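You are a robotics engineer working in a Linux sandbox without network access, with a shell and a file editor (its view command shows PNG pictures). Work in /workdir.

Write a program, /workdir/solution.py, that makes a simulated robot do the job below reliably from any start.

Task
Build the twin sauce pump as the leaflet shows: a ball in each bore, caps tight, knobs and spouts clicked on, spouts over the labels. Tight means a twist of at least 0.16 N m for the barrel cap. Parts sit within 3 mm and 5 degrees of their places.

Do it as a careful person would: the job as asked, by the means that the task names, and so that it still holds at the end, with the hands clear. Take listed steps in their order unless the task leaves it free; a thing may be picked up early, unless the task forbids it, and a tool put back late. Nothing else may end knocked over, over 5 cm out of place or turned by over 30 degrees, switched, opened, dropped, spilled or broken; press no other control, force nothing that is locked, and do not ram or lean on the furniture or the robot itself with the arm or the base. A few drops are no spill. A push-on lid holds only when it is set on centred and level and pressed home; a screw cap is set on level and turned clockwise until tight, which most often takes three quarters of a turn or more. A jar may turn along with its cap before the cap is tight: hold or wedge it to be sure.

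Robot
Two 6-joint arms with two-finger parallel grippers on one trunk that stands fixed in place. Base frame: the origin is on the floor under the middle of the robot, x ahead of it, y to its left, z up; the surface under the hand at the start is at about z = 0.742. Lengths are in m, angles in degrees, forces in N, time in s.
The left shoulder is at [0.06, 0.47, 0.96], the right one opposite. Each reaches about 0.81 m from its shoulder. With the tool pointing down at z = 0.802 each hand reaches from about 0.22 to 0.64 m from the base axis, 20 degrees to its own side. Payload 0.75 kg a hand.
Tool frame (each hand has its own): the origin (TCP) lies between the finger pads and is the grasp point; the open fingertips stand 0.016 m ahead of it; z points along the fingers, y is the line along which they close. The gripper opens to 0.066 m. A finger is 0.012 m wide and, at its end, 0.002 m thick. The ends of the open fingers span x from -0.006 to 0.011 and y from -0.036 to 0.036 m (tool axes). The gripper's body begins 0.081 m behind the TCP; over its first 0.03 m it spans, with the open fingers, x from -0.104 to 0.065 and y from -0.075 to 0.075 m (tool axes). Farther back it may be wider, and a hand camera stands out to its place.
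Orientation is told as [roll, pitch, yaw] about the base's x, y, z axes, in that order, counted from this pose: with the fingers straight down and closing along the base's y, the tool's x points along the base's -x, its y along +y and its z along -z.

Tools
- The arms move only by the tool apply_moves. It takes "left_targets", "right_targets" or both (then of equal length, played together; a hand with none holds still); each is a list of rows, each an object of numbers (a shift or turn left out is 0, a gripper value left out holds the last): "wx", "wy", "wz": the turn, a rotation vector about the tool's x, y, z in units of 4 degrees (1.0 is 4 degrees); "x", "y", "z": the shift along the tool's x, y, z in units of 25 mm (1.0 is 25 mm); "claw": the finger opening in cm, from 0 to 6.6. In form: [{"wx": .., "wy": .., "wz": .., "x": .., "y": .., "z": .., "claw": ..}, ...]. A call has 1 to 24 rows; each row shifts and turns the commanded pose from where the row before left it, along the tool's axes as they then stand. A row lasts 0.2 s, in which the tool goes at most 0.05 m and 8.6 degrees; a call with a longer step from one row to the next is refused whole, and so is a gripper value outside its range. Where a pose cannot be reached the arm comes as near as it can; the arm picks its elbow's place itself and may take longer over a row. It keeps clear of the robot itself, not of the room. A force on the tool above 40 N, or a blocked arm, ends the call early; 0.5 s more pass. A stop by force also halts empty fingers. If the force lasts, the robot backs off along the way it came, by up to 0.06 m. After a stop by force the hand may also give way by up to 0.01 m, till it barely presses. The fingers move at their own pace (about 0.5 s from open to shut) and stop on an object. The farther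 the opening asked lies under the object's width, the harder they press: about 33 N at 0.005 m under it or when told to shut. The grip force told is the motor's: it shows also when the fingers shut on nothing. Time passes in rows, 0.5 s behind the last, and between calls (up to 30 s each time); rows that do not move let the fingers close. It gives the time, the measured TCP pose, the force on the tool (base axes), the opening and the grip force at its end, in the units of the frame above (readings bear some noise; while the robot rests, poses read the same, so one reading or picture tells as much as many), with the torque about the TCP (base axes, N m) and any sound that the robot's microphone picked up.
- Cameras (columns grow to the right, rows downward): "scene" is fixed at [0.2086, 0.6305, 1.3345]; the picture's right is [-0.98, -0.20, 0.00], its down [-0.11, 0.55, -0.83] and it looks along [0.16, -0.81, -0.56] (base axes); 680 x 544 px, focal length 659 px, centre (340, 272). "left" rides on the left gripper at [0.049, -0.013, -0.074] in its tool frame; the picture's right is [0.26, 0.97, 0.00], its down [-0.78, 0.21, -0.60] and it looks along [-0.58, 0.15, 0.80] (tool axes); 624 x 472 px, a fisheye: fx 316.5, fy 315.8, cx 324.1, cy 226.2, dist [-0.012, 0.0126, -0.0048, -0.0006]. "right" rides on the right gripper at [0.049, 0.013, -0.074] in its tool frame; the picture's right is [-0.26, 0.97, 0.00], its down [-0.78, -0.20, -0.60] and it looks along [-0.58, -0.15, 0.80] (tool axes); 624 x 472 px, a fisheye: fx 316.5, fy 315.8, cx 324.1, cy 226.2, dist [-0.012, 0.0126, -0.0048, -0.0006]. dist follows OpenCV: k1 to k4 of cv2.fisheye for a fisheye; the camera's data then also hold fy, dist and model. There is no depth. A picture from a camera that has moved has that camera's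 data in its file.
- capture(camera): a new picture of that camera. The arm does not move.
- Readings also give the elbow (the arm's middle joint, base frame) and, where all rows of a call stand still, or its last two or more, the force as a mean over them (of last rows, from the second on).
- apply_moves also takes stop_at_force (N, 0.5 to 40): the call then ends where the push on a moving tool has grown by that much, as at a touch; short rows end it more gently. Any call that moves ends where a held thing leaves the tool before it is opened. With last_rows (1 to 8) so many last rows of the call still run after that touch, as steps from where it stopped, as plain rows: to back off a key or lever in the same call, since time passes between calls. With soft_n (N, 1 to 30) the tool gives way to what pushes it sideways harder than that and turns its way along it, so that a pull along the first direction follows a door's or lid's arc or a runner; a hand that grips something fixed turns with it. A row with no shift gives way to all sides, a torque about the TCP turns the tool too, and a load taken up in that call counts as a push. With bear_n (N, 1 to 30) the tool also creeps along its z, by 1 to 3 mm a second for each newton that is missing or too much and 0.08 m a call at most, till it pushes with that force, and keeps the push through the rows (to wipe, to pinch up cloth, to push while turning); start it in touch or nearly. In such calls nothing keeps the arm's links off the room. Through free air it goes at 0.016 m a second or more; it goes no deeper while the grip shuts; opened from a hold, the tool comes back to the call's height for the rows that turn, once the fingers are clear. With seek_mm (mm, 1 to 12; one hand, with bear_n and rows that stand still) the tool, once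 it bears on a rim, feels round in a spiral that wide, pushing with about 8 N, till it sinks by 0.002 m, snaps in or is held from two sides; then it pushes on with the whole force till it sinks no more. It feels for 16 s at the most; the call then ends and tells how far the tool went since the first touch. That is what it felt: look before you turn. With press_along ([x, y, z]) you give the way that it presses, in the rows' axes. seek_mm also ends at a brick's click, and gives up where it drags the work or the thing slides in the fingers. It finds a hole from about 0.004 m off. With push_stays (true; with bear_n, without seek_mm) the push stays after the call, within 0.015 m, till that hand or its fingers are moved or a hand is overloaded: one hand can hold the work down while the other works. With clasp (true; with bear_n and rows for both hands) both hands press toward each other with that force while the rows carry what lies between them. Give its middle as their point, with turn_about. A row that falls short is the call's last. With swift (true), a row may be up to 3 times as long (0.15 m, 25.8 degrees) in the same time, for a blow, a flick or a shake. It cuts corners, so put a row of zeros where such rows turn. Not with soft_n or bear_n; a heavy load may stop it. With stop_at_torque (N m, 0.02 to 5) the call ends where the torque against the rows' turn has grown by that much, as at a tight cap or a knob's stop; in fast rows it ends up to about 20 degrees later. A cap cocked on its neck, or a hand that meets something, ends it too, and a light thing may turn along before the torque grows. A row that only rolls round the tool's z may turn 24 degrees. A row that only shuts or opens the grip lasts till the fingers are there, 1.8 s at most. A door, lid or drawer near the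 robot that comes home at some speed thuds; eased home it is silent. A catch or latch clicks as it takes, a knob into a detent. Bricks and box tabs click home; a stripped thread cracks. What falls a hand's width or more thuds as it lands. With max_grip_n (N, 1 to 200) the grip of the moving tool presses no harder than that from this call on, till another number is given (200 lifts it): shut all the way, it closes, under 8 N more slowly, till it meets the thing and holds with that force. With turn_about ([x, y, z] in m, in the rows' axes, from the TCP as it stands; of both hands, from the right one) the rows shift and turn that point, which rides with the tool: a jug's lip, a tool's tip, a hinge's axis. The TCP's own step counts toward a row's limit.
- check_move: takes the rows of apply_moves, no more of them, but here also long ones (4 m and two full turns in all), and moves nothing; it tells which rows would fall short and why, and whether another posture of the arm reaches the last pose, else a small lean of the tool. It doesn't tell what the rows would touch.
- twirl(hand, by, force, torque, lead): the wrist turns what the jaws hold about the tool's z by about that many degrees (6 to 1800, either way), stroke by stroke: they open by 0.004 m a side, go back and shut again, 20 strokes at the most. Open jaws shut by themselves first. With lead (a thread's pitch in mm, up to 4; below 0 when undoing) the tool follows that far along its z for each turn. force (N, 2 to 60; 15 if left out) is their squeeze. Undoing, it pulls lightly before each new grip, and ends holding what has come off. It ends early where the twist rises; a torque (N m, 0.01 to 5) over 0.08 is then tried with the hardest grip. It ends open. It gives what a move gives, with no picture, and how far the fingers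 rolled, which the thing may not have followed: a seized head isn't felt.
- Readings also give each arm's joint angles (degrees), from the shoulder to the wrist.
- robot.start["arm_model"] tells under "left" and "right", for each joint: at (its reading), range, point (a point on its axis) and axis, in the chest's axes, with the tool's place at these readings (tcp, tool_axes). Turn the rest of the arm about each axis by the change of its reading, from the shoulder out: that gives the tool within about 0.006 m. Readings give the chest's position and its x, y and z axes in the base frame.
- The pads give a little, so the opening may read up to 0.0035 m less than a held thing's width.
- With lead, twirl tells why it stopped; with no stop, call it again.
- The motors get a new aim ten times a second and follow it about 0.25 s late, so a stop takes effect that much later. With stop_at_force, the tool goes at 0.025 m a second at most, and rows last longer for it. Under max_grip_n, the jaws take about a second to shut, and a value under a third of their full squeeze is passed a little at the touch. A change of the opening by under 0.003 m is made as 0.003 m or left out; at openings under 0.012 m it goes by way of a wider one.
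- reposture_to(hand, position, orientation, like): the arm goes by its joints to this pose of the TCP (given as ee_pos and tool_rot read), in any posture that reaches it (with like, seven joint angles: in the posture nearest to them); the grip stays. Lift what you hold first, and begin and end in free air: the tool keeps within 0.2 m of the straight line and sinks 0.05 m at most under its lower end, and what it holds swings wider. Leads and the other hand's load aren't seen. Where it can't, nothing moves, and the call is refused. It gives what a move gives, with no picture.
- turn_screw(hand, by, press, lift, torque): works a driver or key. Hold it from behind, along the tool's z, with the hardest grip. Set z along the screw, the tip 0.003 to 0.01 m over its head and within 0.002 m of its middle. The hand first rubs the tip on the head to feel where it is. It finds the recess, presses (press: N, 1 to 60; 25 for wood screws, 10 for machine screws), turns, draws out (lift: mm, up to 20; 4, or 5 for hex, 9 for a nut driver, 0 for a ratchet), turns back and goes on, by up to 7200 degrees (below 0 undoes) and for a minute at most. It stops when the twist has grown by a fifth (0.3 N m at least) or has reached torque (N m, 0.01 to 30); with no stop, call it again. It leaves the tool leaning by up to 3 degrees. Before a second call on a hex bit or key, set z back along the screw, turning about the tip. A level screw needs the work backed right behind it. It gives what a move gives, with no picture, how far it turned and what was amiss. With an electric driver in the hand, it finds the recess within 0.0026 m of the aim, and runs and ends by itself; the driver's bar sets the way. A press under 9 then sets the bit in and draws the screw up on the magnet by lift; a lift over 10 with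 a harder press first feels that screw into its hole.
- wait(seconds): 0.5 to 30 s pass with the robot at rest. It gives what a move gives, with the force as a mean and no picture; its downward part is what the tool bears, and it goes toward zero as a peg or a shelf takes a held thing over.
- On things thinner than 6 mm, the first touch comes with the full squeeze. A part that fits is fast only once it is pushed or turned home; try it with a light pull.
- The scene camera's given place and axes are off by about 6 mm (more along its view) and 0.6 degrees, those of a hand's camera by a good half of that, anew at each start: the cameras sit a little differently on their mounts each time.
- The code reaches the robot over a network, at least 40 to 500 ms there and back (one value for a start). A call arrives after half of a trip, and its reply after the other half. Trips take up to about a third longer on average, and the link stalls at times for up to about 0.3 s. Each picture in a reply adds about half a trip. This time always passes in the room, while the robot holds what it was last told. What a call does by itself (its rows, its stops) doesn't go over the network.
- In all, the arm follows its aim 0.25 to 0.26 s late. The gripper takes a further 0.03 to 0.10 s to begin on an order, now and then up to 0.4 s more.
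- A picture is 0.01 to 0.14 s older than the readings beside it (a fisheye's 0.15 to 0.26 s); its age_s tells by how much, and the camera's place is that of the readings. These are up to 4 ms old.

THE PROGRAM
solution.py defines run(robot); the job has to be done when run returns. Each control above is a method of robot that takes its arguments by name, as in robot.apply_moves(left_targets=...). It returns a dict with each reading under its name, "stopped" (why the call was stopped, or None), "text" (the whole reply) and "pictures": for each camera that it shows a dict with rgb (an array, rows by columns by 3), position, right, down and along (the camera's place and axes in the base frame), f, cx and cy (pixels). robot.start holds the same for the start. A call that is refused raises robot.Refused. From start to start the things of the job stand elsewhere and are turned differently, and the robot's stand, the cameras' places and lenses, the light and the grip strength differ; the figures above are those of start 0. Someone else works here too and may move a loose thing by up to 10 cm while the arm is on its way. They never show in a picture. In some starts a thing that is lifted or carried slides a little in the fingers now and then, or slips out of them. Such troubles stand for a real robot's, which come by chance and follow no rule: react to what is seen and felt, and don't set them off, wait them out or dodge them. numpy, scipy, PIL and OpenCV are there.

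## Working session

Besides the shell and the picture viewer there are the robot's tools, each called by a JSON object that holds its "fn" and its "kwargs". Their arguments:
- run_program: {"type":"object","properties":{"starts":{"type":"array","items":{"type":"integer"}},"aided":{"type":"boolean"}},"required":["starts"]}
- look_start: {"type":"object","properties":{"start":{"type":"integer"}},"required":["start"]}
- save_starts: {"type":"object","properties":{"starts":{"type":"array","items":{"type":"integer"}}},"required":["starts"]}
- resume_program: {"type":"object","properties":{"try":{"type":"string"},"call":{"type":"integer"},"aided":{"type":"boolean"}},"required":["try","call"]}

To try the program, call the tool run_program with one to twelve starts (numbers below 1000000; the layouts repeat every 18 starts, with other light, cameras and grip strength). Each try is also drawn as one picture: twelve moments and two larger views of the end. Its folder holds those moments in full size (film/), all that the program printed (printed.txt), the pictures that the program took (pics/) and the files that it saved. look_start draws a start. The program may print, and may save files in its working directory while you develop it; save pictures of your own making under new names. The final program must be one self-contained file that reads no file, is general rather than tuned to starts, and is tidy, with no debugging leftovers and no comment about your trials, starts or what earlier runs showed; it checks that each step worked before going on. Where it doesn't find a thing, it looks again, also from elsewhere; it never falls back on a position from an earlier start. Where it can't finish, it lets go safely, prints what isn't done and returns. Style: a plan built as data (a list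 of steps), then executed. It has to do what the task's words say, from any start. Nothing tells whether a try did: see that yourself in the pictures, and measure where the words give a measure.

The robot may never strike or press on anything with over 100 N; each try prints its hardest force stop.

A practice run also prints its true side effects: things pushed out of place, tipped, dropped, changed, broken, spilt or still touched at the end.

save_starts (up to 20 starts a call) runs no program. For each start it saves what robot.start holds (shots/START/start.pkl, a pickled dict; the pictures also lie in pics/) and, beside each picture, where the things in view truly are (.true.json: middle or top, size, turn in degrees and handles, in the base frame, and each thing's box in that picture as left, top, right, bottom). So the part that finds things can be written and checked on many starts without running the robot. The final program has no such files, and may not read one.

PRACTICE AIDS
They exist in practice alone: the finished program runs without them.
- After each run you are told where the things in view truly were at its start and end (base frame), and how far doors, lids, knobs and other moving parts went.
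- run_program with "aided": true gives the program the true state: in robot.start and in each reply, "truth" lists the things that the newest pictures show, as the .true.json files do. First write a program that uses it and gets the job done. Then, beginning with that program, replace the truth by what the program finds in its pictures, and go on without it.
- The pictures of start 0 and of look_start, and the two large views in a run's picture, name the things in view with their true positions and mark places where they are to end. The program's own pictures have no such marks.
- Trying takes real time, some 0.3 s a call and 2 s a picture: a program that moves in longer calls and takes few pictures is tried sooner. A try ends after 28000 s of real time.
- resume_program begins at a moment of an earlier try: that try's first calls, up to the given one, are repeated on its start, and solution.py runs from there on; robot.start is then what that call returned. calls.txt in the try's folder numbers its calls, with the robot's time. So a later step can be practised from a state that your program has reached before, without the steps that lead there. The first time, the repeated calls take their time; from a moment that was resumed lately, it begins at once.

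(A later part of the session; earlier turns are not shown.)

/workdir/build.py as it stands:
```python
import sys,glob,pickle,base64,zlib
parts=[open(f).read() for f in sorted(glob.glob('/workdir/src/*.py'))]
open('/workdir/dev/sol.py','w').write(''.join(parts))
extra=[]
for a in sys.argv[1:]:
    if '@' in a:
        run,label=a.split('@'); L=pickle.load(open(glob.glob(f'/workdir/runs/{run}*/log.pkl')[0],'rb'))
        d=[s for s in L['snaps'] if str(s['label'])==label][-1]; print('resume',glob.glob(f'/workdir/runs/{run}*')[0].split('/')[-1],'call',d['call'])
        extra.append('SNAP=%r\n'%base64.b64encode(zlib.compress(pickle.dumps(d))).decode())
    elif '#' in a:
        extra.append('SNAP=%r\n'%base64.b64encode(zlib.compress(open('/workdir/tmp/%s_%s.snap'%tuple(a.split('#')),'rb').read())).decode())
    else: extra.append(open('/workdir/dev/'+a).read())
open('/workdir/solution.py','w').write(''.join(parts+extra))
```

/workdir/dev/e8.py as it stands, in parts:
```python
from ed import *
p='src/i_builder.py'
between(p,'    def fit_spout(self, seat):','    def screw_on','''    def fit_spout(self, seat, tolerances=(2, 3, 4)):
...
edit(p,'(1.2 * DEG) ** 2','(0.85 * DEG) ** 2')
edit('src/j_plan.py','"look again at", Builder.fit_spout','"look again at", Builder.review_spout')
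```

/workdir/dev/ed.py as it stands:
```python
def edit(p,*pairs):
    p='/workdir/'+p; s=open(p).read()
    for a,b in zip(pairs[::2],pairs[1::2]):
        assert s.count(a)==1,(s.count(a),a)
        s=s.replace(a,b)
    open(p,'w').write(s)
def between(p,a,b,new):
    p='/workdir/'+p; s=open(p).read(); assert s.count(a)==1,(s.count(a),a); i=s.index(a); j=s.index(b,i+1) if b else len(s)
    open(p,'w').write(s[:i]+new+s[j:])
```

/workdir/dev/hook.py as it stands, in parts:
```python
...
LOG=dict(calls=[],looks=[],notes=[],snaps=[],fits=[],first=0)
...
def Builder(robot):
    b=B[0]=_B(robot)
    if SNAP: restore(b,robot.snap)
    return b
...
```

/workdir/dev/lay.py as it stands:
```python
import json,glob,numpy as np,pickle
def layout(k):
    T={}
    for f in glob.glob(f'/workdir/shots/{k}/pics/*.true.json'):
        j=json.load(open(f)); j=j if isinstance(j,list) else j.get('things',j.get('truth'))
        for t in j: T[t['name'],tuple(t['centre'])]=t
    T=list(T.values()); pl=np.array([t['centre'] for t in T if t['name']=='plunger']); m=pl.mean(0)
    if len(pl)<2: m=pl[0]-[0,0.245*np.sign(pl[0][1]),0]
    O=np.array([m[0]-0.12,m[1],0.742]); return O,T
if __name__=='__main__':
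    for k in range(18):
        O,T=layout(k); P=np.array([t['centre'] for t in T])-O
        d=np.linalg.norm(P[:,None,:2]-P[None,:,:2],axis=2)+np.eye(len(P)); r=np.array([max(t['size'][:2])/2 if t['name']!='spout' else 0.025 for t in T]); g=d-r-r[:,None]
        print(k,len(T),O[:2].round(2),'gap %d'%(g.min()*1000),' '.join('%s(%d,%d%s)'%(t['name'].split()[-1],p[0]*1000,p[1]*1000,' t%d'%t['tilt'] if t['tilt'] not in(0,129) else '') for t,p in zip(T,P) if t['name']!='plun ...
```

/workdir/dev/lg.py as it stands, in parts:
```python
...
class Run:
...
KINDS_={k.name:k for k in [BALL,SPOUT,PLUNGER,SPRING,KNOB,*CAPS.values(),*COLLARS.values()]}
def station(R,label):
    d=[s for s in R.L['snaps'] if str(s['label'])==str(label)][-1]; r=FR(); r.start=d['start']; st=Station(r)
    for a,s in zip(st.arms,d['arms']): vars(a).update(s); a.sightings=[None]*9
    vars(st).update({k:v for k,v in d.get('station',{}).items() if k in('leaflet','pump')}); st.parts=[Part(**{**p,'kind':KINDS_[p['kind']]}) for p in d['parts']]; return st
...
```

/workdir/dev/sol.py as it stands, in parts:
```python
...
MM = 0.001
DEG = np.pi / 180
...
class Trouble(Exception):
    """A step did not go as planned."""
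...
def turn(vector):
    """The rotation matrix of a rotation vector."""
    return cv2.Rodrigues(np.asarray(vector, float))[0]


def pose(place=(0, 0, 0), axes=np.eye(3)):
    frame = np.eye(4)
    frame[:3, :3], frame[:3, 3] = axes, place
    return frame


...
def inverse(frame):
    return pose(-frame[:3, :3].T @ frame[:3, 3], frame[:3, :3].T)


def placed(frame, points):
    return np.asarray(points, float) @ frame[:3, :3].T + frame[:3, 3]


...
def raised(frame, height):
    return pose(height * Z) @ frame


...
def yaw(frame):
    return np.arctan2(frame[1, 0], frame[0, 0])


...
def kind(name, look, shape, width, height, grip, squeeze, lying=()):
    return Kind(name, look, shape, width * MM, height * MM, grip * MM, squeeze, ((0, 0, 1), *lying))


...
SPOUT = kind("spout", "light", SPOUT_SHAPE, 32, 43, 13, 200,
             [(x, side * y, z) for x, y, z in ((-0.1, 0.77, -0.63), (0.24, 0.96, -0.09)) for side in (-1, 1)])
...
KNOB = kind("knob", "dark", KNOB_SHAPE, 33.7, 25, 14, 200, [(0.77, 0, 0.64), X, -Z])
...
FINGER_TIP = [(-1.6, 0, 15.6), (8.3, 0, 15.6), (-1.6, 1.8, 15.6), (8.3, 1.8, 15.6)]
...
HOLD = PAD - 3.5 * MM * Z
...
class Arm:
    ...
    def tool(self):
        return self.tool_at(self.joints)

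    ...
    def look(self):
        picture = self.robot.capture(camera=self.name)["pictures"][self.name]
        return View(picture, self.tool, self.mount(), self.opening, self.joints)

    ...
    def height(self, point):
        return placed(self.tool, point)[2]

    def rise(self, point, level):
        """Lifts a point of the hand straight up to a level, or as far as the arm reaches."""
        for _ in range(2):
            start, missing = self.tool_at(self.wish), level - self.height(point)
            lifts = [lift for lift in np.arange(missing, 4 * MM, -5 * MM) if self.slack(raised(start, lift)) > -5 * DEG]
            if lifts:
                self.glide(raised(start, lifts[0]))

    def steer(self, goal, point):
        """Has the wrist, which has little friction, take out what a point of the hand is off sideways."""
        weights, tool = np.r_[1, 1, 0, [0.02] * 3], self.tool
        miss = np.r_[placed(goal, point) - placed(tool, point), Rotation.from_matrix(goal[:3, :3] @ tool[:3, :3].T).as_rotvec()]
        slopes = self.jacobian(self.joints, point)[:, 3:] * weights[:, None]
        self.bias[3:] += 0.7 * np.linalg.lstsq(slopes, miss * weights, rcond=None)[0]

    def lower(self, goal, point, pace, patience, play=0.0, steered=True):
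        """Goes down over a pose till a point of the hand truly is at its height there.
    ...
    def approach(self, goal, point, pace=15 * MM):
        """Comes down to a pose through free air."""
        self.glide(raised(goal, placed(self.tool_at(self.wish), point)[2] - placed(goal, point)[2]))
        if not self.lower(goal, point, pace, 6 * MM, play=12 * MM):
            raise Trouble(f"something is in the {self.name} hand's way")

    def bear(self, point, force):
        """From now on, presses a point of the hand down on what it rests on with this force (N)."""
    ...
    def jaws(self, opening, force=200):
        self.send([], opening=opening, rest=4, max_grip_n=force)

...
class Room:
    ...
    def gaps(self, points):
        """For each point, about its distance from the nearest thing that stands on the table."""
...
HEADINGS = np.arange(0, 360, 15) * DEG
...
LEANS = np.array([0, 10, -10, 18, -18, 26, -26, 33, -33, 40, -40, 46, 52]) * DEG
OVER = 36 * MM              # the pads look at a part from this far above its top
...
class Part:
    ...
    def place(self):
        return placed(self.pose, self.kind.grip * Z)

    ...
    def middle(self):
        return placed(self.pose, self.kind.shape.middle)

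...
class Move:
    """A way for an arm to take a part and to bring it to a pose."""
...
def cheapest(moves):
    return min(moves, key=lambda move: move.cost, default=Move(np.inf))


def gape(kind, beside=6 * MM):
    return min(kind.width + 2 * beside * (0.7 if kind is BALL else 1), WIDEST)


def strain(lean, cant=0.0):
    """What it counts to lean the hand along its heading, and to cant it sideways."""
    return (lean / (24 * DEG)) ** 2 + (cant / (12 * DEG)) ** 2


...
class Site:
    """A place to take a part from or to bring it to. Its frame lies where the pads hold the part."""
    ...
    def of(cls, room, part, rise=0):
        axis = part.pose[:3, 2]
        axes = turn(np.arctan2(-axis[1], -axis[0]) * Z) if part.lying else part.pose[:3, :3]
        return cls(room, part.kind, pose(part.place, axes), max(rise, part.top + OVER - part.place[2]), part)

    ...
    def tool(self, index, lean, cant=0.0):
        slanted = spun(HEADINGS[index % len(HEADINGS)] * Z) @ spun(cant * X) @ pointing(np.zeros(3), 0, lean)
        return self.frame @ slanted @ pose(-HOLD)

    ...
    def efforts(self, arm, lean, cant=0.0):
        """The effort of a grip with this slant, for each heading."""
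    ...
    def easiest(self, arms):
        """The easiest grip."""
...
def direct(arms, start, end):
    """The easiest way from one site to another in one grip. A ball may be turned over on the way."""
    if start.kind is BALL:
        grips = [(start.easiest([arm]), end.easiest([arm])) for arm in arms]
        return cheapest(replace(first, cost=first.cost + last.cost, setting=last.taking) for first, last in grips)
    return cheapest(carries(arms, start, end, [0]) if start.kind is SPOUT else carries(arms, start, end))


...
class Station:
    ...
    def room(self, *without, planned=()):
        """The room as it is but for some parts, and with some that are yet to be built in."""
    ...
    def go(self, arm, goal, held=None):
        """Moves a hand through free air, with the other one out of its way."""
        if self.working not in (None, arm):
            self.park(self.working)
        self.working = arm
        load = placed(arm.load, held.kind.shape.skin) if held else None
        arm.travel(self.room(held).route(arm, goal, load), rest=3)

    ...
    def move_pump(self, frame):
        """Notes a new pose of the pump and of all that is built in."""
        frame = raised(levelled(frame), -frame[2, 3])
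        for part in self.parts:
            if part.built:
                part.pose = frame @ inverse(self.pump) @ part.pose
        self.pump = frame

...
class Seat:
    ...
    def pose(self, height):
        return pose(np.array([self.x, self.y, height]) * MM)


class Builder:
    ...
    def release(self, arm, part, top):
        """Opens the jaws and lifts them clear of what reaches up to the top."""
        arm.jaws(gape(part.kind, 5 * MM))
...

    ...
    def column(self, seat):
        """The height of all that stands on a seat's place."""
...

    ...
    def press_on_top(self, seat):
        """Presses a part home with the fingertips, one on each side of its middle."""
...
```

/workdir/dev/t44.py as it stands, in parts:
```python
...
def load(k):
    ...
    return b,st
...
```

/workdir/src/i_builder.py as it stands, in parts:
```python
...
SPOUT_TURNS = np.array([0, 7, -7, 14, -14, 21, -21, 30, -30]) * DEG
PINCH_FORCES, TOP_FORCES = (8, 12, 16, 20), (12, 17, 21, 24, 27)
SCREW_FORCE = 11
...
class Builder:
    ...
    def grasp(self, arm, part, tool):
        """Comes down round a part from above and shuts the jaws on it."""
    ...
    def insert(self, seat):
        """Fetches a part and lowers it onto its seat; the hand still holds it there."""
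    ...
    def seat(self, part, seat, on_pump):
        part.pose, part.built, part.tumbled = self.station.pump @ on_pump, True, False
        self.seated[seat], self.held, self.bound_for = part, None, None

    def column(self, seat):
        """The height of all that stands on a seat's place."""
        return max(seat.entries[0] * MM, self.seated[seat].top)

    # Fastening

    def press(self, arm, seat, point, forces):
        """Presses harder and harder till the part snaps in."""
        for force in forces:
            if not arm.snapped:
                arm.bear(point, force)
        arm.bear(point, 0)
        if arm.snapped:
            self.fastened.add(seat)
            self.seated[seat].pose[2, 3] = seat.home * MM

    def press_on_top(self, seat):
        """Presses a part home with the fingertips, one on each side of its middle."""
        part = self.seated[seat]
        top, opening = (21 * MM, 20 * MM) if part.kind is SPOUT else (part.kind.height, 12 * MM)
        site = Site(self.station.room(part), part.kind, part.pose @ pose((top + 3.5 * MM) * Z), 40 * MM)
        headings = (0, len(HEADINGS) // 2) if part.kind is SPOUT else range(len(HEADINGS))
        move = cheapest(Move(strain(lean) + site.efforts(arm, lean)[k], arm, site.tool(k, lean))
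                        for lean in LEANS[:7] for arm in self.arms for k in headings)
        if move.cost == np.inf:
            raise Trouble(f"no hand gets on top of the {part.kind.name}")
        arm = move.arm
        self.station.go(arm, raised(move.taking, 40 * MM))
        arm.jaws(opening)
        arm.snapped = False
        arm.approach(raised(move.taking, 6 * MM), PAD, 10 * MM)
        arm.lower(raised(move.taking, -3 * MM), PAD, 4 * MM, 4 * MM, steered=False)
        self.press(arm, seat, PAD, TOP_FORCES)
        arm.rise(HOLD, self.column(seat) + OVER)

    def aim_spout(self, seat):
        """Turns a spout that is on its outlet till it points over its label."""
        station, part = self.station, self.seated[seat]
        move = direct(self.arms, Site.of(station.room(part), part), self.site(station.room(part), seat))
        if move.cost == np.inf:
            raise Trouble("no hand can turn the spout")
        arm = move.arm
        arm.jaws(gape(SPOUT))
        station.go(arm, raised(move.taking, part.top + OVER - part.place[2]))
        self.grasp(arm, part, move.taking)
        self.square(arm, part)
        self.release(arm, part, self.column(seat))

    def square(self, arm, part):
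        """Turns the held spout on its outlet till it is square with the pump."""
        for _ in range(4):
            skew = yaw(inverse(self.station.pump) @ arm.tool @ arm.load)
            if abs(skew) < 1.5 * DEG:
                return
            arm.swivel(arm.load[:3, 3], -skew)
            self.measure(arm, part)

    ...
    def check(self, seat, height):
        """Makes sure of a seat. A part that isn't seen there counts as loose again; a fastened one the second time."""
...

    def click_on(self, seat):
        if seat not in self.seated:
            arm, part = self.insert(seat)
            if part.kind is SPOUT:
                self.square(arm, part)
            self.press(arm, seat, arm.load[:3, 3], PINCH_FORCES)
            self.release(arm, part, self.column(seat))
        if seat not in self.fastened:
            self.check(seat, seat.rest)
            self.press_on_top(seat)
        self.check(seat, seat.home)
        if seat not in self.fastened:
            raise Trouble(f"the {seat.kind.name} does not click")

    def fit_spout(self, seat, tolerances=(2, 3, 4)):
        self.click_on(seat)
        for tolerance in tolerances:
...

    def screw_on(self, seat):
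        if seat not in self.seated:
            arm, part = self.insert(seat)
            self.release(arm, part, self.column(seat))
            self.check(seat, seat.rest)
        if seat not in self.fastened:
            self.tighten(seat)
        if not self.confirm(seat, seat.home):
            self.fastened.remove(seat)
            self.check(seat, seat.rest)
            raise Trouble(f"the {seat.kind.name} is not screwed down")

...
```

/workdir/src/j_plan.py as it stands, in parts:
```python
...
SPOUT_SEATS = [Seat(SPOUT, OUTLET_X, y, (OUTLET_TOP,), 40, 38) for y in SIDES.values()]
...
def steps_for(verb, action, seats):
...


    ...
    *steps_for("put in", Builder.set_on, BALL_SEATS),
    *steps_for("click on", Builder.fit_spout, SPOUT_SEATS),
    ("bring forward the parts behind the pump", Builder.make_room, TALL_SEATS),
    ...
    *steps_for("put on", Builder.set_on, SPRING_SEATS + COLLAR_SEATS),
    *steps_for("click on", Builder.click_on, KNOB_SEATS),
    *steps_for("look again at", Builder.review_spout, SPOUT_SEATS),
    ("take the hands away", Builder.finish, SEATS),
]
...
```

{"fn": "resume_program", "kwargs": {"try": "032_start8", "call": 939, "aided": true}}

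```text
start 8: the program ran to its end; ended at 1699 s after 9 calls; force stops 0; side effects: sauce knob1 is still touched; picture: runs/034_start8/film.png
truly, at the start (base frame, m): valve ball middle [0.25, 0.15, 0.747], turned -84.0 degrees; valve ball middle [0.518, 0.36, 0.749], turned -112.0 degrees; plunger middle [0.57, 0.355, 0.815], turned 90.0 degrees; return spring middle [0.559, 0.134, 0.76], turned -65.0 degrees; portion collar middle [0.369, 0.267, 0.748], turned -19.0 degrees; valve ball middle [0.546, 0.086, 0.749], turned -112.0 degrees; valve ball middle [0.39, -0.168, 0.749], turned -18.0 degrees; plunger middle [0.57, -0.135, 0.815], turned 90.0 degrees; return spring middle [0.607, 0.164, 0.76], turned 36.0 degrees; portion collar middle [0.448, -0.062, 0.748], turned 147.0 degrees; barrel cap middle [0.394, 0.336, 0.75], turned 109.0 degrees; plunger knob middle [0.283, 0.388, 0.754], turned -110.0 degrees; spout middle [0.32, 0.178, 0.754], turned -176.0 degrees; barrel cap middle [0.371, -0.047, 0.75], turned -30.0 degrees; plunger knob middle [0.335, -0.144, 0.754], turned -79.0 degrees; spout middle [0.513, -0.102, 0.754], turned -161.0 degrees
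truly, at the end (base frame, m): plunger middle [0.471, 0.165, 0.833], turned 75.0 degrees; return spring middle [0.471, 0.065, 0.851], turned -42.0 degrees; portion collar middle [0.471, 0.165, 0.875], turned -19.0 degrees; plunger middle [0.471, 0.065, 0.835], turned 104.0 degrees; return spring middle [0.471, 0.164, 0.851], turned 39.0 degrees; portion collar middle [0.47, 0.065, 0.875], turned 166.0 degrees; barrel cap middle [0.471, 0.165, 0.825], turned 94.0 degrees; plunger knob middle [0.471, 0.165, 0.897], turned -125.0 degrees; spout middle [0.41, 0.164, 0.802], turned -90.0 degrees; barrel cap middle [0.471, 0.065, 0.825], turned -16.0 degrees; plunger knob middle [0.471, 0.065, 0.9], turned -60.0 degrees; spout middle [0.41, 0.064, 0.802], turned -90.0 degrees; twin pump body middle [0.446, 0.115, 0.785], turned -90.0 degrees; juice beaker middle [0.335, -0.338, 0.778], turned 90.0 degrees; twin sauce pump leaflet middle [0.739, 0.11, 0.875], turned -90.0 degrees; juice beaker middle [0.415, -0.338, 0.778], turned 90.0 degrees
8 hold [ 19.6 -43.9 154.6] foot [ 19.7 -43.8 143.7] F [ 5. -5.  9.] T [-16. -27.  -2.] 
12 hold [ 18.7 -43.2 154.4] foot [ 18.8 -43.1 143.6] F [ 4. -4. 12.] T [-34. -39.  -9.] 
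16 hold [ 18.5 -42.9 154.3] foot [ 18.5 -42.7 143.5] F [ 9. -9. 18.] T [-10. -17.  -3.] 
20 hold [ 18.  -42.1 154.1] foot [ 17.9 -41.8 143.3] F [ 8. -8. 21.] T [-24. -15.   2.] 
20 hold [ 17.9 -42.  153.9] foot [ 17.9 -41.7 143.1] F [ 9. -9. 23.] T [-3.  3. -1.] 
20 hold [ 17.9 -42.  153.8] foot [ 17.9 -41.7 143. ] F [ 9. -9. 23.] T [-2.  1.  6.] 
20 hold [ 17.8 -41.5 152.9] foot [ 17.8 -41.2 142.1] F [ 9. -9. 23.] T [-2.  3.  1.] snap
    {'name': 'plunger knob', 'centre': [0.471, 0.165, 0.897], 'size': [0.034, 0.034, 0.025], 'yaw': -125.0, 'tilt': 0, 'foot_top_z': [0.885, 0.91]}
    {'name': 'spout', 'centre': [0.41, 0.164, 0.802], 'size': [0.032, 0.062, 0.043], 'yaw': -90.0, 'tilt': 0, 'foot_top_z': [0.78, 0.823]}
    {'name': 'plunger knob', 'centre': [0.469, 0.067, 0.898], 'size': [0.034, 0.034, 0.025], 'yaw': -61.0, 'tilt': 3, 'foot_top_z': [0.884, 0.911]}
    {'name': 'spout', 'centre': [0.41, 0.064, 0.802], 'size': [0.032, 0.062, 0.043], 'yaw': -90.0, 'tilt': 0, 'foot_top_z': [0.78, 0.823]}
calls 948 pics 1 t 1698 cpu 1 real 62
```

```bash
cd /workdir && cat > dev/x7.py <<'E'

def show(arm,tag):
    d=LOG['calls'][-1][2]; h=arm.name
    print(tag,'hold',placed(arm.tool,HOLD)/MM,'z',arm.tool[:3,2]/DEG,'F',np.array(d.get(h+'_mean force',d[h+'_ft_force'])).round(),'T',np.array(d[h+'_wrist_torque'])*100,d.get('heard') or '')
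def truth(arm):
    arm.look(); p=placed(arm.tool,HOLD)
    print('    ',[(t['name'][-5:],[round(1000*c) for c in t['centre']],t['tilt'],t['yaw'],t['foot_top_z'][0]) for t in LOG['looks'][-1]['truth'] if t['name'].split()[-1] in KINDS and t['foot_top_z'][0]>0.76 and abs(t['centre'][1]-YY)<0.03])
def _run(robot):
    b=Builder(robot); arm=b.station.working; foot=arm.load[:3,3]
    STACK.append('exp'); seat=[s for s in b.seated if s.kind in(KNOB,SPOUT) and s not in b.fastened][0]; experiment(b,arm,foot,seat,b.seated[seat])
E
cat > dev/x8.py <<'E'
KINDS=('knob','plunger'); YY=0.065
def experiment(b,arm,foot,seat,part):
    b.release(arm,part,b.column(seat)); truth(arm)
    def press(arm,seat,point,forces):
        truth(arm)
        for f in (8,12,16,20,24,24,24,24,28,28):
            arm.bear(point,f); show(arm,f)
            if f in(12,20,28): truth(arm)
            if arm.snapped: break
        arm.bear(point,0)
    b.press=press
    b.press_on_top(seat)
E
python3 build.py hook.py x7.py x8.py '032_start8#939'
```

```text
(no output)
```

{"fn": "resume_program", "kwargs": {"try": "032_start8", "call": 939, "aided": true}}

```text
start 8: the program ran to its end; ended at 1732 s after 32 calls; force stops 0; side effects: none; picture: runs/035_start8/film.png
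truly, at the start (base frame, m): valve ball middle [0.25, 0.15, 0.747], turned -84.0 degrees; valve ball middle [0.518, 0.36, 0.749], turned -112.0 degrees; plunger middle [0.57, 0.355, 0.815], turned 90.0 degrees; return spring middle [0.559, 0.134, 0.76], turned -65.0 degrees; portion collar middle [0.369, 0.267, 0.748], turned -19.0 degrees; valve ball middle [0.546, 0.086, 0.749], turned -112.0 degrees; valve ball middle [0.39, -0.168, 0.749], turned -18.0 degrees; plunger middle [0.57, -0.135, 0.815], turned 90.0 degrees; return spring middle [0.607, 0.164, 0.76], turned 36.0 degrees; portion collar middle [0.448, -0.062, 0.748], turned 147.0 degrees; barrel cap middle [0.394, 0.336, 0.75], turned 109.0 degrees; plunger knob middle [0.283, 0.388, 0.754], turned -110.0 degrees; spout middle [0.32, 0.178, 0.754], turned -176.0 degrees; barrel cap middle [0.371, -0.047, 0.75], turned -30.0 degrees; plunger knob middle [0.335, -0.144, 0.754], turned -79.0 degrees; spout middle [0.513, -0.102, 0.754], turned -161.0 degrees
truly, at the end (base frame, m): plunger middle [0.471, 0.165, 0.833], turned 75.0 degrees; return spring middle [0.471, 0.065, 0.851], turned -42.0 degrees; portion collar middle [0.471, 0.164, 0.875], turned -19.0 degrees; plunger middle [0.472, 0.064, 0.833], turned 102.0 degrees; return spring middle [0.471, 0.164, 0.851], turned 39.0 degrees; portion collar middle [0.472, 0.064, 0.875], turned 165.0 degrees; barrel cap middle [0.471, 0.165, 0.825], turned 94.0 degrees; plunger knob middle [0.471, 0.165, 0.897], turned -125.0 degrees; spout middle [0.41, 0.164, 0.802], turned -90.0 degrees; barrel cap middle [0.471, 0.065, 0.825], turned -16.0 degrees; plunger knob middle [0.471, 0.065, 0.897], turned -62.0 degrees; spout middle [0.41, 0.064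, 0.802], turned -90.0 degrees; twin pump body middle [0.446, 0.115, 0.785], turned -90.0 degrees; juice beaker middle [0.335, -0.338, 0.778], turned 90.0 degrees; twin sauce pump leaflet middle [0.739, 0.11, 0.875], turned -90.0 degrees; juice beaker middle [0.415, -0.338, 0.778], turned 90.0 degrees
     [('unger', [471, 65, 833], 0, 105.0, 0.772), (' knob', [471, 65, 899], 0, -63.0, 0.886)]
     [('unger', [471, 65, 833], 0, 105.0, 0.772), (' knob', [471, 65, 899], 0, -63.0, 0.886)]
8 hold [ 19.5 -43.1 173.6] z [ 11.9 -12.  -54.7] F [ 1. -1. 12.] T [20. 11. -4.] 
12 hold [ 18.9 -41.9 172.5] z [ 11.7 -11.8 -54.8] F [ 3. -2. 18.] T [2. 5. 1.] 
     [('unger', [471, 65, 833], 0, 105.0, 0.772), (' knob', [470, 66, 898], 6, -63.0, 0.884)]
16 hold [ 18.5 -41.6 172.4] z [ 11.6 -11.8 -54.9] F [ 5. -5. 23.] T [25. 28. -1.] 
20 hold [ 18.4 -41.4 172.3] z [ 11.5 -11.7 -54.9] F [ 4. -5. 27.] T [8. 6. 0.] 
     [('unger', [471, 65, 833], 1, 104.0, 0.772), (' knob', [469, 66, 898], 6, -63.0, 0.883)]
24 hold [ 18.  -41.  172.3] z [ 11.4 -11.8 -54.9] F [ 12. -12.  33.] T [26. 25. -1.] 
24 hold [ 17.9 -40.9 172.3] z [ 11.3 -11.7 -54.9] F [ 12. -12.  33.] T [19. 23.  1.] 
24 hold [ 17.7 -40.8 172.2] z [ 11.3 -11.7 -54.9] F [ 11. -10.  33.] T [17. 20.  1.] 
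24 hold [ 17.6 -40.6 172.2] z [ 11.3 -11.7 -54.9] F [ 10. -10.  32.] T [13. 19. -3.] 
28 hold [ 17.2 -39.9 171.9] z [ 11.3 -11.5 -55. ] F [ 4. -4. 32.] T [-10. -16.  -2.] 
     [('unger', [470, 65, 833], 2, 103.0, 0.772), (' knob', [468, 67, 898], 7, -62.0, 0.883)]
28 hold [ 17.1 -39.8 171.7] z [ 11.3 -11.5 -55. ] F [ 7. -7. 35.] T [17. 19.  0.] 
     [('unger', [470, 65, 833], 2, 103.0, 0.772), (' knob', [468, 68, 898], 8, -62.0, 0.883)]
calls 971 pics 6 t 1732 cpu 1 real 120
```

```bash
cd /workdir && cat > dev/x8.py <<'E'
KINDS=('knob','plunger'); YY=0.065
def experiment(b,arm,foot,seat,part):
    b.release(arm,part,b.column(seat))
    top, opening = (21 * MM, 20 * MM) if part.kind is SPOUT else (part.kind.height, 12 * MM)
    site = Site(b.station.room(part), part.kind, part.pose @ pose((top + 3.5 * MM) * Z), 40 * MM)
    headings = (0, len(HEADINGS) // 2) if part.kind is SPOUT else range(len(HEADINGS))
    move = cheapest(Move(strain(lean) + site.efforts(arm, lean)[k], arm, site.tool(k, lean))
                    for lean in LEANS[1:7] for arm in b.arms for k in headings)
    arm=move.arm
    edge=min((np.array(c)*MM*[1,0,1] for c in FINGER_TIP), key=lambda c: placed(move.taking,c)[2])
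    goal=pose(placed(part.pose,top*Z),move.taking[:3,:3])@pose(-edge); print(edge,placed(goal,edge)/MM)
    b.station.go(arm, raised(goal, 40 * MM)); arm.jaws(opening); arm.snapped=False
    arm.approach(raised(goal, 5 * MM), edge, 10 * MM)
    arm.lower(raised(goal, -3 * MM), edge, 4 * MM, 4 * MM, steered=False)
    for f in (4,8,12,16,20,22,24,24,26,28,28):
        arm.steer(goal,edge); arm.bear(edge,f); show(arm,f); print('     edge',placed(arm.tool,edge)/MM)
        if f in(12,20,28) or arm.snapped: truth(arm)
        if arm.snapped: break
    arm.bear(edge,0)
E
python3 build.py hook.py x7.py x8.py '032_start8#939'
```

```text
(no output)
```

{"fn": "resume_program", "kwargs": {"try": "032_start8", "call": 939, "aided": true}}

```text
start 8: the program ran to its end; ended at 1718 s after 22 calls; force stops 0; side effects: none; picture: runs/036_start8/film.png
truly, at the start (base frame, m): valve ball middle [0.25, 0.15, 0.747], turned -84.0 degrees; valve ball middle [0.518, 0.36, 0.749], turned -112.0 degrees; plunger middle [0.57, 0.355, 0.815], turned 90.0 degrees; return spring middle [0.559, 0.134, 0.76], turned -65.0 degrees; portion collar middle [0.369, 0.267, 0.748], turned -19.0 degrees; valve ball middle [0.546, 0.086, 0.749], turned -112.0 degrees; valve ball middle [0.39, -0.168, 0.749], turned -18.0 degrees; plunger middle [0.57, -0.135, 0.815], turned 90.0 degrees; return spring middle [0.607, 0.164, 0.76], turned 36.0 degrees; portion collar middle [0.448, -0.062, 0.748], turned 147.0 degrees; barrel cap middle [0.394, 0.336, 0.75], turned 109.0 degrees; plunger knob middle [0.283, 0.388, 0.754], turned -110.0 degrees; spout middle [0.32, 0.178, 0.754], turned -176.0 degrees; barrel cap middle [0.371, -0.047, 0.75], turned -30.0 degrees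; plunger knob middle [0.335, -0.144, 0.754], turned -79.0 degrees; spout middle [0.513, -0.102, 0.754], turned -161.0 degrees
truly, at the end (base frame, m): plunger middle [0.471, 0.165, 0.833], turned 75.0 degrees; return spring middle [0.471, 0.065, 0.851], turned -42.0 degrees; portion collar middle [0.471, 0.164, 0.875], turned -19.0 degrees; plunger middle [0.471, 0.065, 0.833], turned 105.0 degrees; return spring middle [0.471, 0.164, 0.851], turned 39.0 degrees; portion collar middle [0.471, 0.065, 0.875], turned 167.0 degrees; barrel cap middle [0.471, 0.165, 0.825], turned 94.0 degrees; plunger knob middle [0.471, 0.165, 0.897], turned -125.0 degrees; spout middle [0.41, 0.164, 0.802], turned -90.0 degrees; barrel cap middle [0.471, 0.065, 0.825], turned -16.0 degrees; plunger knob middle [0.471, 0.065, 0.897], turned -63.0 degrees; spout middle [0.41, 0.064, 0.802], turned -90.0 degrees; twin pump body middle [0.446, 0.115, 0.785], turned -90.0 degrees; juice beaker middle [0.335, -0.338, 0.778], turned 90.0 degrees; twin sauce pump leaflet middle [0.739, 0.11, 0.875], turned -90.0 degrees; juice beaker middle [0.415, -0.338, 0.778], turned 90.0 degrees
[0. 0. 0.] [ 21.7 -45.3 169. ]
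4 hold [ 23.5 -47.1 174. ] z [ 12.8 -12.3 -54.5] F [ 9. -9. 10.] T [20. 15.  2.] 
     edge [ 20.9 -44.5 169.1]
8 hold [ 23.2 -46.8 173.9] z [ 12.6 -12.2 -54.5] F [ 4. -4. 13.] T [27. 21.  0.] 
     edge [ 20.6 -44.2 169. ]
12 hold [ 23.1 -46.7 173.7] z [ 12.6 -12.3 -54.5] F [-3.  4. 14.] T [-16.  -9.  -3.] 
     edge [ 20.5 -44.1 168.8]
     [('unger', [471, 65, 833], 0, 105.0, 0.772), (' knob', [471, 65, 898], 0, -63.0, 0.886)]
16 hold [ 23.  -46.7 172.6] z [ 12.8 -12.1 -54.5] F [ 3. -3. 21.] T [17. 35.  0.] snap
     edge [ 20.4 -44.1 167.7]
     [('unger', [471, 65, 833], 0, 105.0, 0.772), (' knob', [471, 66, 897], 0, -63.0, 0.885)]
calls 961 pics 2 t 1718 cpu 1 real 61
```

```bash
cd /workdir && cp -r src tmp/src_032 && cat > dev/e9.py <<'E'
from ed import *
between('src/i_builder.py','    def press(self, arm, seat, point, forces):','    def square(self, arm, part):','''    def press(self, arm, seat, point, forces):
        """Presses straight down, harder and harder, till the part snaps in or the fingers slide on it."""
        start = arm.tool
        for force in forces:
            if not arm.snapped and arm.height(point) > placed(start, point)[2] - 3.5 * MM:
                arm.steer(start, point)
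                arm.bear(point, force)
        arm.bear(point, 0)
        if arm.snapped:
            self.fastened.add(seat)
            self.seated[seat].pose[2, 3] = seat.home * MM

    def press_held(self, arm, seat):
        """Presses the held part home and lets go of it."""
        part = self.seated[seat]
        if part.kind is SPOUT:
            self.square(arm, part)
        self.press(arm, seat, arm.load[:3, 3], HELD_FORCES)
        self.release(arm, part, self.column(seat))

    def press_on_top(self, seat):
        """Presses a part home with the low edges of the fingertips, one on each side of its middle."""
        part = self.seated[seat]
        top, opening = (21 * MM, 20 * MM) if part.kind is SPOUT else (part.kind.height, 12 * MM)
        site = Site(self.station.room(part), part.kind, part.pose @ pose((top + 5 * MM) * Z), 40 * MM)
        headings = (0, len(HEADINGS) // 2) if part.kind is SPOUT else range(len(HEADINGS))
        move = cheapest(Move(strain(lean) + site.efforts(arm, lean)[k], arm, site.tool(k, lean))
                        for lean in LEANS[1:9] for arm in self.arms for k in headings)
        if move.cost == np.inf:
            raise Trouble(f"no hand gets on top of the {part.kind.name}")
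        arm, edge = move.arm, min(np.array(FINGER_TIP[:2]) * MM, key=lambda corner: placed(move.taking, corner)[2])
        goal = pose(placed(part.pose, top * Z) - placed(move.taking, edge)) @ move.taking
        self.station.go(arm, raised(goal, 40 * MM))
        arm.jaws(opening)
        arm.snapped = False
        arm.approach(raised(goal, 5 * MM), edge, 10 * MM)
        arm.lower(raised(goal, -3 * MM), edge, 4 * MM, 4 * MM, steered=False)
        self.press(arm, seat, edge, TOP_FORCES)
        arm.rise(HOLD, self.column(seat) + OVER)

    def retake(self, seat):
        """Takes hold of a part that lies loose on its seat; gives the arm."""
        station, part = self.station, self.seated[seat]
        move = direct(self.arms, Site.of(station.room(part), part), self.site(station.room(part), seat))
        if move.cost == np.inf:
            raise Trouble(f"no hand gets at the {part.kind.name}")
        move.arm.jaws(gape(part.kind))
        station.go(move.arm, raised(move.taking, part.top + OVER - part.place[2]))
        self.grasp(move.arm, part, move.taking)
        move.arm.snapped = False
        return move.arm

''')
between('src/i_builder.py','    def click_on(self, seat):','    def screw_on(self, seat):','''    def click_on(self, seat):
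        if seat not in self.seated:
            self.press_held(self.insert(seat)[0], seat)
        if seat not in self.fastened:
            self.check(seat, seat.rest)
            if self.skew(seat) > 2 * DEG:
                self.press_held(self.retake(seat), seat)
        if seat not in self.fastened:
            self.press_on_top(seat)
        self.check(seat, seat.home)
        if seat not in self.fastened:
            raise Trouble(f"the {seat.kind.name} does not click")
        if self.skew(seat) > 5 * DEG:
            print(f"The {seat.kind.name} has clicked on {self.skew(seat) / DEG:.0f} degrees askew.")

''')
edit('src/i_builder.py','PINCH_FORCES, TOP_FORCES = (8, 12, 16, 20), (12, 17, 21, 24, 27)','HELD_FORCES, TOP_FORCES = (8, 12, 16, 19, 22, 24, 24), (5, 10, 15, 19, 22, 25, 27)',
'''    # Fastening
''','''    def skew(self, seat):
        """How far a spout points aside from its label."""
        return abs(yaw(inverse(self.station.pump) @ self.seated[seat].pose)) if seat.kind is SPOUT else 0

    # Fastening
''')
edit('src/j_plan.py','Builder.fit_spout','Builder.click_on','''    *steps_for("look again at", Builder.review_spout, SPOUT_SEATS),
''','')
E
cd dev && python3 e9.py && cat > x8.py <<'E'
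KINDS=('spout',); YY=0.06
def experiment(b,arm,foot,seat,part):
    b.release(arm,part,b.column(seat)); b.check(seat,seat.rest); truth(arm); print('skew',b.skew(seat)/DEG)
    bear=arm.bear
    def f(p,F):
        bear(p,F); show(arm,F); print('     edge',placed(arm.tool,p)/MM)
        if F in(10,19) or arm.snapped: truth(arm)
    arm.bear=f
    b.press_on_top(seat); b.check(seat,seat.home); truth(arm); print('skew',b.skew(seat)/DEG)
E
cd .. && python3 build.py hook.py x7.py x8.py '032_start17#245'
```

```text
(no output)
```

{"fn": "resume_program", "kwargs": {"try": "032_start17", "call": 245, "aided": true}}

```text
start 17: the program ran to its end; ended at 486 s after 27 calls; force stops 0; side effects: none; picture: runs/037_start17/film.png
truly, at the start (base frame, m): valve ball middle [0.499, 0.278, 0.749], turned -179.0 degrees; valve ball middle [0.492, 0.184, 0.749], turned 140.0 degrees; plunger middle [0.57, 0.255, 0.815], turned 90.0 degrees; return spring middle [0.577, -0.013, 0.76], turned -45.0 degrees; portion collar middle [0.461, 0.228, 0.748], turned -111.0 degrees; valve ball middle [0.531, -0.04, 0.749], turned 174.0 degrees; valve ball middle [0.427, -0.114, 0.749], turned -102.0 degrees; plunger middle [0.57, -0.235, 0.815], turned 90.0 degrees; return spring middle [0.449, -0.146, 0.76], turned 137.0 degrees; portion collar middle [0.343, -0.269, 0.748], turned -99.0 degrees; barrel cap middle [0.566, 0.061, 0.75], turned -160.0 degrees; plunger knob middle [0.392, 0.177, 0.754], turned -108.0 degrees; spout middle [0.302, 0.081, 0.754], turned -153.0 degrees; barrel cap middle [0.357, -0.13, 0.75], turned -4.0 degrees; plunger knob middle [0.501, -0.207, 0.754], turned 30.0 degrees; spout middle [0.307, -0.024, 0.754], turned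 -139.0 degrees
truly, at the end (base frame, m): plunger middle [0.57, 0.255, 0.815], turned 90.0 degrees; return spring middle [0.577, -0.013, 0.76], turned -45.0 degrees; portion collar middle [0.461, 0.228, 0.748], turned -111.0 degrees; plunger middle [0.57, -0.235, 0.815], turned 90.0 degrees; return spring middle [0.449, -0.146, 0.76], turned 137.0 degrees; portion collar middle [0.343, -0.269, 0.748], turned -99.0 degrees; barrel cap middle [0.566, 0.061, 0.75], turned -160.0 degrees; plunger knob middle [0.392, 0.177, 0.754], turned -108.0 degrees; spout middle [0.414, 0.06, 0.802], turned -91.0 degrees; barrel cap middle [0.357, -0.13, 0.75], turned -4.0 degrees; plunger knob middle [0.501, -0.207, 0.754], turned 30.0 degrees; spout middle [0.307, -0.024, 0.754], turned -139.0 degrees; twin pump body middle [0.45, 0.01, 0.785], turned -90.0 degrees; juice beaker middle [0.335, -0.438, 0.778], turned 90.0 degrees; juice beaker middle [0.335, -0.358, 0.778], turned 90.0 degrees; juice beaker middle [0.415, -0.438, 0.778], turned 90.0 degrees
     [('spout', [414, 60, 803], 0, -90.0, 0.781)]
skew 0.7173560874023583
5 hold [-18.1  50.   66.8] z [  9.8   0.3 -56.4] F [-2.  3.  8.] T [-33.  -3.  -3.] 
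     edge [-22.5  49.9  62.5]
10 hold [-17.8  49.9  66.7] z [  9.7   0.2 -56.5] F [ 1. -1. 17.] T [27. 25.  3.] 
     edge [-22.2  49.8  62.4]
     [('spout', [414, 60, 803], 0, -91.0, 0.781)]
15 hold [-17.7  50.5  65.8] z [  9.6  -0.1 -56.5] F [ 4. -5. 22.] T [35. 30.  8.] snap
     edge [-22.1  50.5  61.5]
     [('spout', [414, 60, 801], 0, -91.0, 0.78)]
0 hold [-13.6  49.3  67.8] z [ 10.7   0.  -56.3] F [-2.  2. -0.] T [-10.   3.   0.] 
     edge [-17.8  49.3  63.4]
     [('spout', [414, 60, 802], 0, -91.0, 0.78)]
     [('spout', [414, 60, 802], 0, -91.0, 0.78)]
skew 1.0211660664125606
calls 272 pics 7 t 0 cpu 1 real 33
```

```bash
cd /workdir && cat > dev/x8.py <<'E'
KINDS=('knob','plunger'); YY=0.065
def experiment(b,arm,foot,seat,part):
    bear=arm.bear
    def f(p,F):
        bear(p,F); show(arm,F)
        if F in(16,) or arm.snapped: truth(arm)
    arm.bear=f
    b.press_held(arm,seat); print(seat in b.fastened); b.check(seat,seat.home); truth(arm)
E
python3 build.py hook.py x7.py x8.py '032_start8#939'; cat > dev/s13.py <<'E'
# things that moved without being held
from lg import *
import sys,os
for n in sys.argv[1:]:
    if not os.path.exists('/workdir/runs/%s/log.pkl'%n): continue
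    R=Run(n+'/'); O,T=lay.layout(int(n.split('start')[1])%18)
    known=[[t['name'],np.array(t['centre']),0,None] for t in T if t['name'].split()[-1] in('ball','spring','collar','cap','knob','spout')]
    for l in R.looks:
        if not l['truth']: continue
        hand=placed(l['tool'],HOLD)+O; hand[2]=placed(l['tool'],HOLD)[2]+0.742
        seen=[t for t in l['truth'] if t['name'] in [k[0] for k in known]]
        free=list(range(len(known))); rest=[]
        for t in seen:
            c=np.array(t['centre']); m=[i for i in free if known[i][0]==t['name'] and np.linalg.norm(known[i][1]-c)<0.008]
            if m: free.remove(m[0]); known[m[0]][1:]=c,l['call'],False
            else: rest.append(t)
        for t in rest:
            c=np.array(t['centre']); m=[i for i in free if known[i][0]==t['name']]
            if not m: continue
            held=l['load'] is not None and np.linalg.norm(c-hand)<0.05
            i=min(m,key=lambda i:np.linalg.norm(known[i][1]-c)-0.5*bool(known[i][3])-(0.3*(np.linalg.norm(known[i][1]-prev)<0.05) if held else 0)); free.remove(i)
            if not held and not known[i][3]: print(n,'step',l['stack'][0],t['name'],'from',((known[i][1]-O)/MM).round(),'call',known[i][2],'to',((c-O)/MM).round(),'call',l['call'],l['tag'],'tilt',t.get('tilt'),'d %.0f'%(np.hypot(*(known[i][1]-c)[:2])/MM),'hand',((hand-O)/MM).round())
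            known[i][1:]=c,l['call'],held
        if l['load'] is None: prev=hand*[1,1,0]+[0,0,0.75]
E
cd dev; python3 s13.py $(ls ../runs | grep -E '^03[0-2]') 2>&1 | cut -c1-200 | head -70
```

```text
030_start17 step 10 valve ball from [25. 50. 19.] call 604 to [41. 43. 19.] call 620 tighten tilt 173 d 17 hand [ 22.  48. 165.]
030_start17 step 10 valve ball from [-21.  50.  19.] call 604 to [-5. 48. 19.] call 620 tighten tilt 107 d 16 hand [ 22.  48. 165.]
030_start17 step 10 barrel cap from [25. 50. 83.] call 604 to [41. 43. 83.] call 620 tighten tilt 0 d 17 hand [ 22.  48. 165.]
030_start17 step 10 spout from [-36.  50.  60.] call 604 to [-20.  50.  60.] call 620 tighten tilt 0 d 16 hand [ 22.  48. 165.]
030_start6 step 16 plunger knob from [98. 66. 12.] call 924 to [ 84. -31.  12.] call 928 take tilt 0 d 98 hand [95. 68. 54.]
030_start6 step 16 portion collar from [ 25. -49. 133.] call 957 to [178. -86.   6.] call 974 hover tilt 180 d 157 hand [ 19.  49. 189.]
032_start15 step 14 portion collar from [ -5. 188.   6.] call 829 to [ 62. 200.   6.] call 842 peer tilt 0 d 68 hand [-45.  34. 192.]
032_start5 step 16 portion collar from [ 40. -46. 133.] call 1043 to [ 92. -20.   6.] call 1050 confirm tilt 0 d 58 hand [ 41.  52. 192.]
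032_start7 step 15 plunger knob from [-109.  -73.   12.] call 923 to [-180.  -98.   12.] call 927 take tilt 0 d 75 hand [-157.  -24.   43.]
```

{"fn": "resume_program", "kwargs": {"try": "032_start8", "call": 939, "aided": true}}

```text
start 8: the program ran to its end; ended at 1701 s after 13 calls; force stops 0; side effects: none; picture: runs/038_start8/film.png
truly, at the start (base frame, m): valve ball middle [0.25, 0.15, 0.747], turned -84.0 degrees; valve ball middle [0.518, 0.36, 0.749], turned -112.0 degrees; plunger middle [0.57, 0.355, 0.815], turned 90.0 degrees; return spring middle [0.559, 0.134, 0.76], turned -65.0 degrees; portion collar middle [0.369, 0.267, 0.748], turned -19.0 degrees; valve ball middle [0.546, 0.086, 0.749], turned -112.0 degrees; valve ball middle [0.39, -0.168, 0.749], turned -18.0 degrees; plunger middle [0.57, -0.135, 0.815], turned 90.0 degrees; return spring middle [0.607, 0.164, 0.76], turned 36.0 degrees; portion collar middle [0.448, -0.062, 0.748], turned 147.0 degrees; barrel cap middle [0.394, 0.336, 0.75], turned 109.0 degrees; plunger knob middle [0.283, 0.388, 0.754], turned -110.0 degrees; spout middle [0.32, 0.178, 0.754], turned -176.0 degrees; barrel cap middle [0.371, -0.047, 0.75], turned -30.0 degrees; plunger knob middle [0.335, -0.144, 0.754], turned -79.0 degrees; spout middle [0.513, -0.102, 0.754], turned -161.0 degrees
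truly, at the end (base frame, m): plunger middle [0.471, 0.165, 0.833], turned 75.0 degrees; return spring middle [0.471, 0.065, 0.851], turned -42.0 degrees; portion collar middle [0.471, 0.164, 0.875], turned -19.0 degrees; plunger middle [0.471, 0.065, 0.833], turned 104.0 degrees; return spring middle [0.471, 0.164, 0.851], turned 39.0 degrees; portion collar middle [0.471, 0.065, 0.875], turned 168.0 degrees; barrel cap middle [0.471, 0.165, 0.825], turned 94.0 degrees; plunger knob middle [0.471, 0.165, 0.897], turned -125.0 degrees; spout middle [0.41, 0.164, 0.802], turned -90.0 degrees; barrel cap middle [0.471, 0.065, 0.825], turned -16.0 degrees; plunger knob middle [0.471, 0.065, 0.897], turned -63.0 degrees; spout middle [0.41, 0.064, 0.802], turned -90.0 degrees; twin pump body middle [0.446, 0.115, 0.785], turned -90.0 degrees; juice beaker middle [0.335, -0.338, 0.778], turned 90.0 degrees; twin sauce pump leaflet middle [0.739, 0.11, 0.875], turned -90.0 degrees; juice beaker middle [0.415, -0.338, 0.778], turned 90.0 degrees
8 hold [ 19.6 -44.  154.8] z [ 22.9 -21.4 -48. ] F [ 5. -5.  9.] T [-18. -29.  -4.] 
12 hold [ 19.  -43.6 154.6] z [ 22.6 -21.5 -48.1] F [ 5. -4. 13.] T [-31. -20.   1.] 
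16 hold [ 19.1 -43.5 154.4] z [ 22.6 -21.5 -48.1] F [ 6. -6. 19.] T [ 5.  1. -2.] 
     [('unger', [470, 65, 833], 1, 104.0, 0.772), (' knob', [469, 66, 899], 1, -62.0, 0.886)]
19 hold [ 19.1 -43.5 154.3] z [ 22.6 -21.5 -48.1] F [ 4. -3. 21.] T [-15. -10.   2.] 
22 hold [ 19.1 -43.4 153.1] z [ 22.4 -21.9 -48. ] F [ 6. -6. 26.] T [25.  4. -1.] snap
     [('unger', [470, 65, 833], 1, 104.0, 0.772), (' knob', [470, 66, 898], 1, -62.0, 0.885)]
0 hold [ 22.9 -47.1 155.1] z [ 23.3 -22.9 -47.1] F [-0.  1. -1.] T [39. 30.  2.] 
     [('unger', [472, 64, 834], 2, 104.0, 0.773), (' knob', [473, 62, 899], 2, -62.0, 0.886)]
True
     [('unger', [471, 65, 833], 0, 104.0, 0.772), (' knob', [471, 65, 897], 0, -63.0, 0.885)]
calls 952 pics 5 t 0 cpu 1 real 57
```

```bash
cd /workdir/dev && cat > t63.py <<'E'
# hemmed-in map and pump shifts that free a part
from lg import *
import sys
R=Run(sys.argv[1]+'/'); st=station(R,17); kind=KINDS_[sys.argv[2]]
st.parts=[p for p in st.parts if p.built]; st.move_pump(pose())
print(sys.argv[1],[a.base/MM for a in st.arms])
shifts=[np.zeros(3)]+[r*MM*turn(a*DEG*Z)@X for r in(45,90) for a in(180,135,225,90,270)]
t0=time.time()
for x in range(165,40,-20):
    row=''
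    for y in range(160,-161,-20):
        p=Part(kind,pose(np.array([x,y,0])*MM)); st.move_pump(pose())
        if st.room().gaps(p.place[None]*[1,1,0])[0]<kind.width/2: row+='  #'; continue
        c='  X'
        for k,s in enumerate(shifts):
            st.move_pump(pose(s))
            if st.room().gaps(p.place[None]*[1,1,0])[0]<kind.width/2: continue
            cost=Site.of(st.room(),p).easiest(st.arms).cost
            if cost<(np.inf if k==0 else 15): c='%3d'%min(cost,99) if k==0 else '  a' if k<6 else '  b'; break
        row+=c
    print('%4d'%x,row,flush=True)
print(time.time()-t0)
E
cd /workdir && python3 build.py && cd dev && (timeout 550 python3 t63.py 032_start6 'red collar' > ../tmp/m1.txt 2>&1 & timeout 550 python3 t63.py 032_start9 'knob' > ../tmp/m2.txt 2>&1; wait); cat ../tmp/m1.txt ../tmp/m2.txt; python3 -c "
import lay
print([ (k,(lay.layout(k)[0][:2]*1000).round().tolist()) for k in range(18)])"
```

```text
032_start6 [array([-383.7,  408.8,  218.4]), array([-384.1, -529. ,  219.5])]
 165   1  1  0  1  1  1  3  3  4  6  8  X  6  4  3  7  4
 145   #  #  #  1  1  1  2  3  4  3 11  6  4  4  #  #  #
 125   #  #  #  1  1  1  2  4  3 18  6 22  5  6  #  #  #
 105   #  #  #  0  0  2  4  8 17 12 16  5  3  5  #  #  #
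  85   0  1  0  1  2  3 12 33 42  a  a  8  4  4 13  3  1
  65   0  0  0  #  #  #  #  #  #  #  #  #  #  #  0  0  0
  45   0  0  0  #  #  #  #  #  #  #  #  #  #  #  0  0  0
17.270997047424316
032_start9 [array([-343.4,  359.4,  217.4]), array([-335.6, -581.3,  218.2])]
 165   0  0  0  0  0  0  0  0  0  1  1  2  2  3  3  4  3
 145   #  #  #  0  0  0  0  0  0  0  1  1  1  3  #  #  #
 125   #  #  #  0  0  0  0  0  0  0  0  1  3  3  #  #  #
 105   #  #  #  0  0  0  0  0  1  2  2  3  2  3  #  #  #
  85   #  #  #  0  0  2  2  2  2  3 10  8  4  2  #  #  #
  65   0  0  0  #  #  #  #  #  #  #  #  #  #  #  1  0  0
  45   0  0  0  #  #  #  #  #  #  #  #  #  #  #  0  0  0
12.87262773513794
[(0, [450.0, -90.0]), (1, [400.0, 10.0]), (2, [400.0, 60.0]), (3, [350.0, 10.0]), (4, [400.0, -40.0]), (5, [500.0, 60.0]), (6, [450.0, 60.0]), (7, [450.0, -90.0]), (8, [450.0, 110.0]), (9, [400.0, 110.0]), (10, [450.0, 10.0]), (11, [450.0, 10.0]), (12, [450.0, 110.0]), (13, [400.0, 60.0]), (14, [400.0, 60.0]), (15, [450.0, 110.0]), (16, [400.0, 10.0]), (17, [450.0, 10.0])]
```

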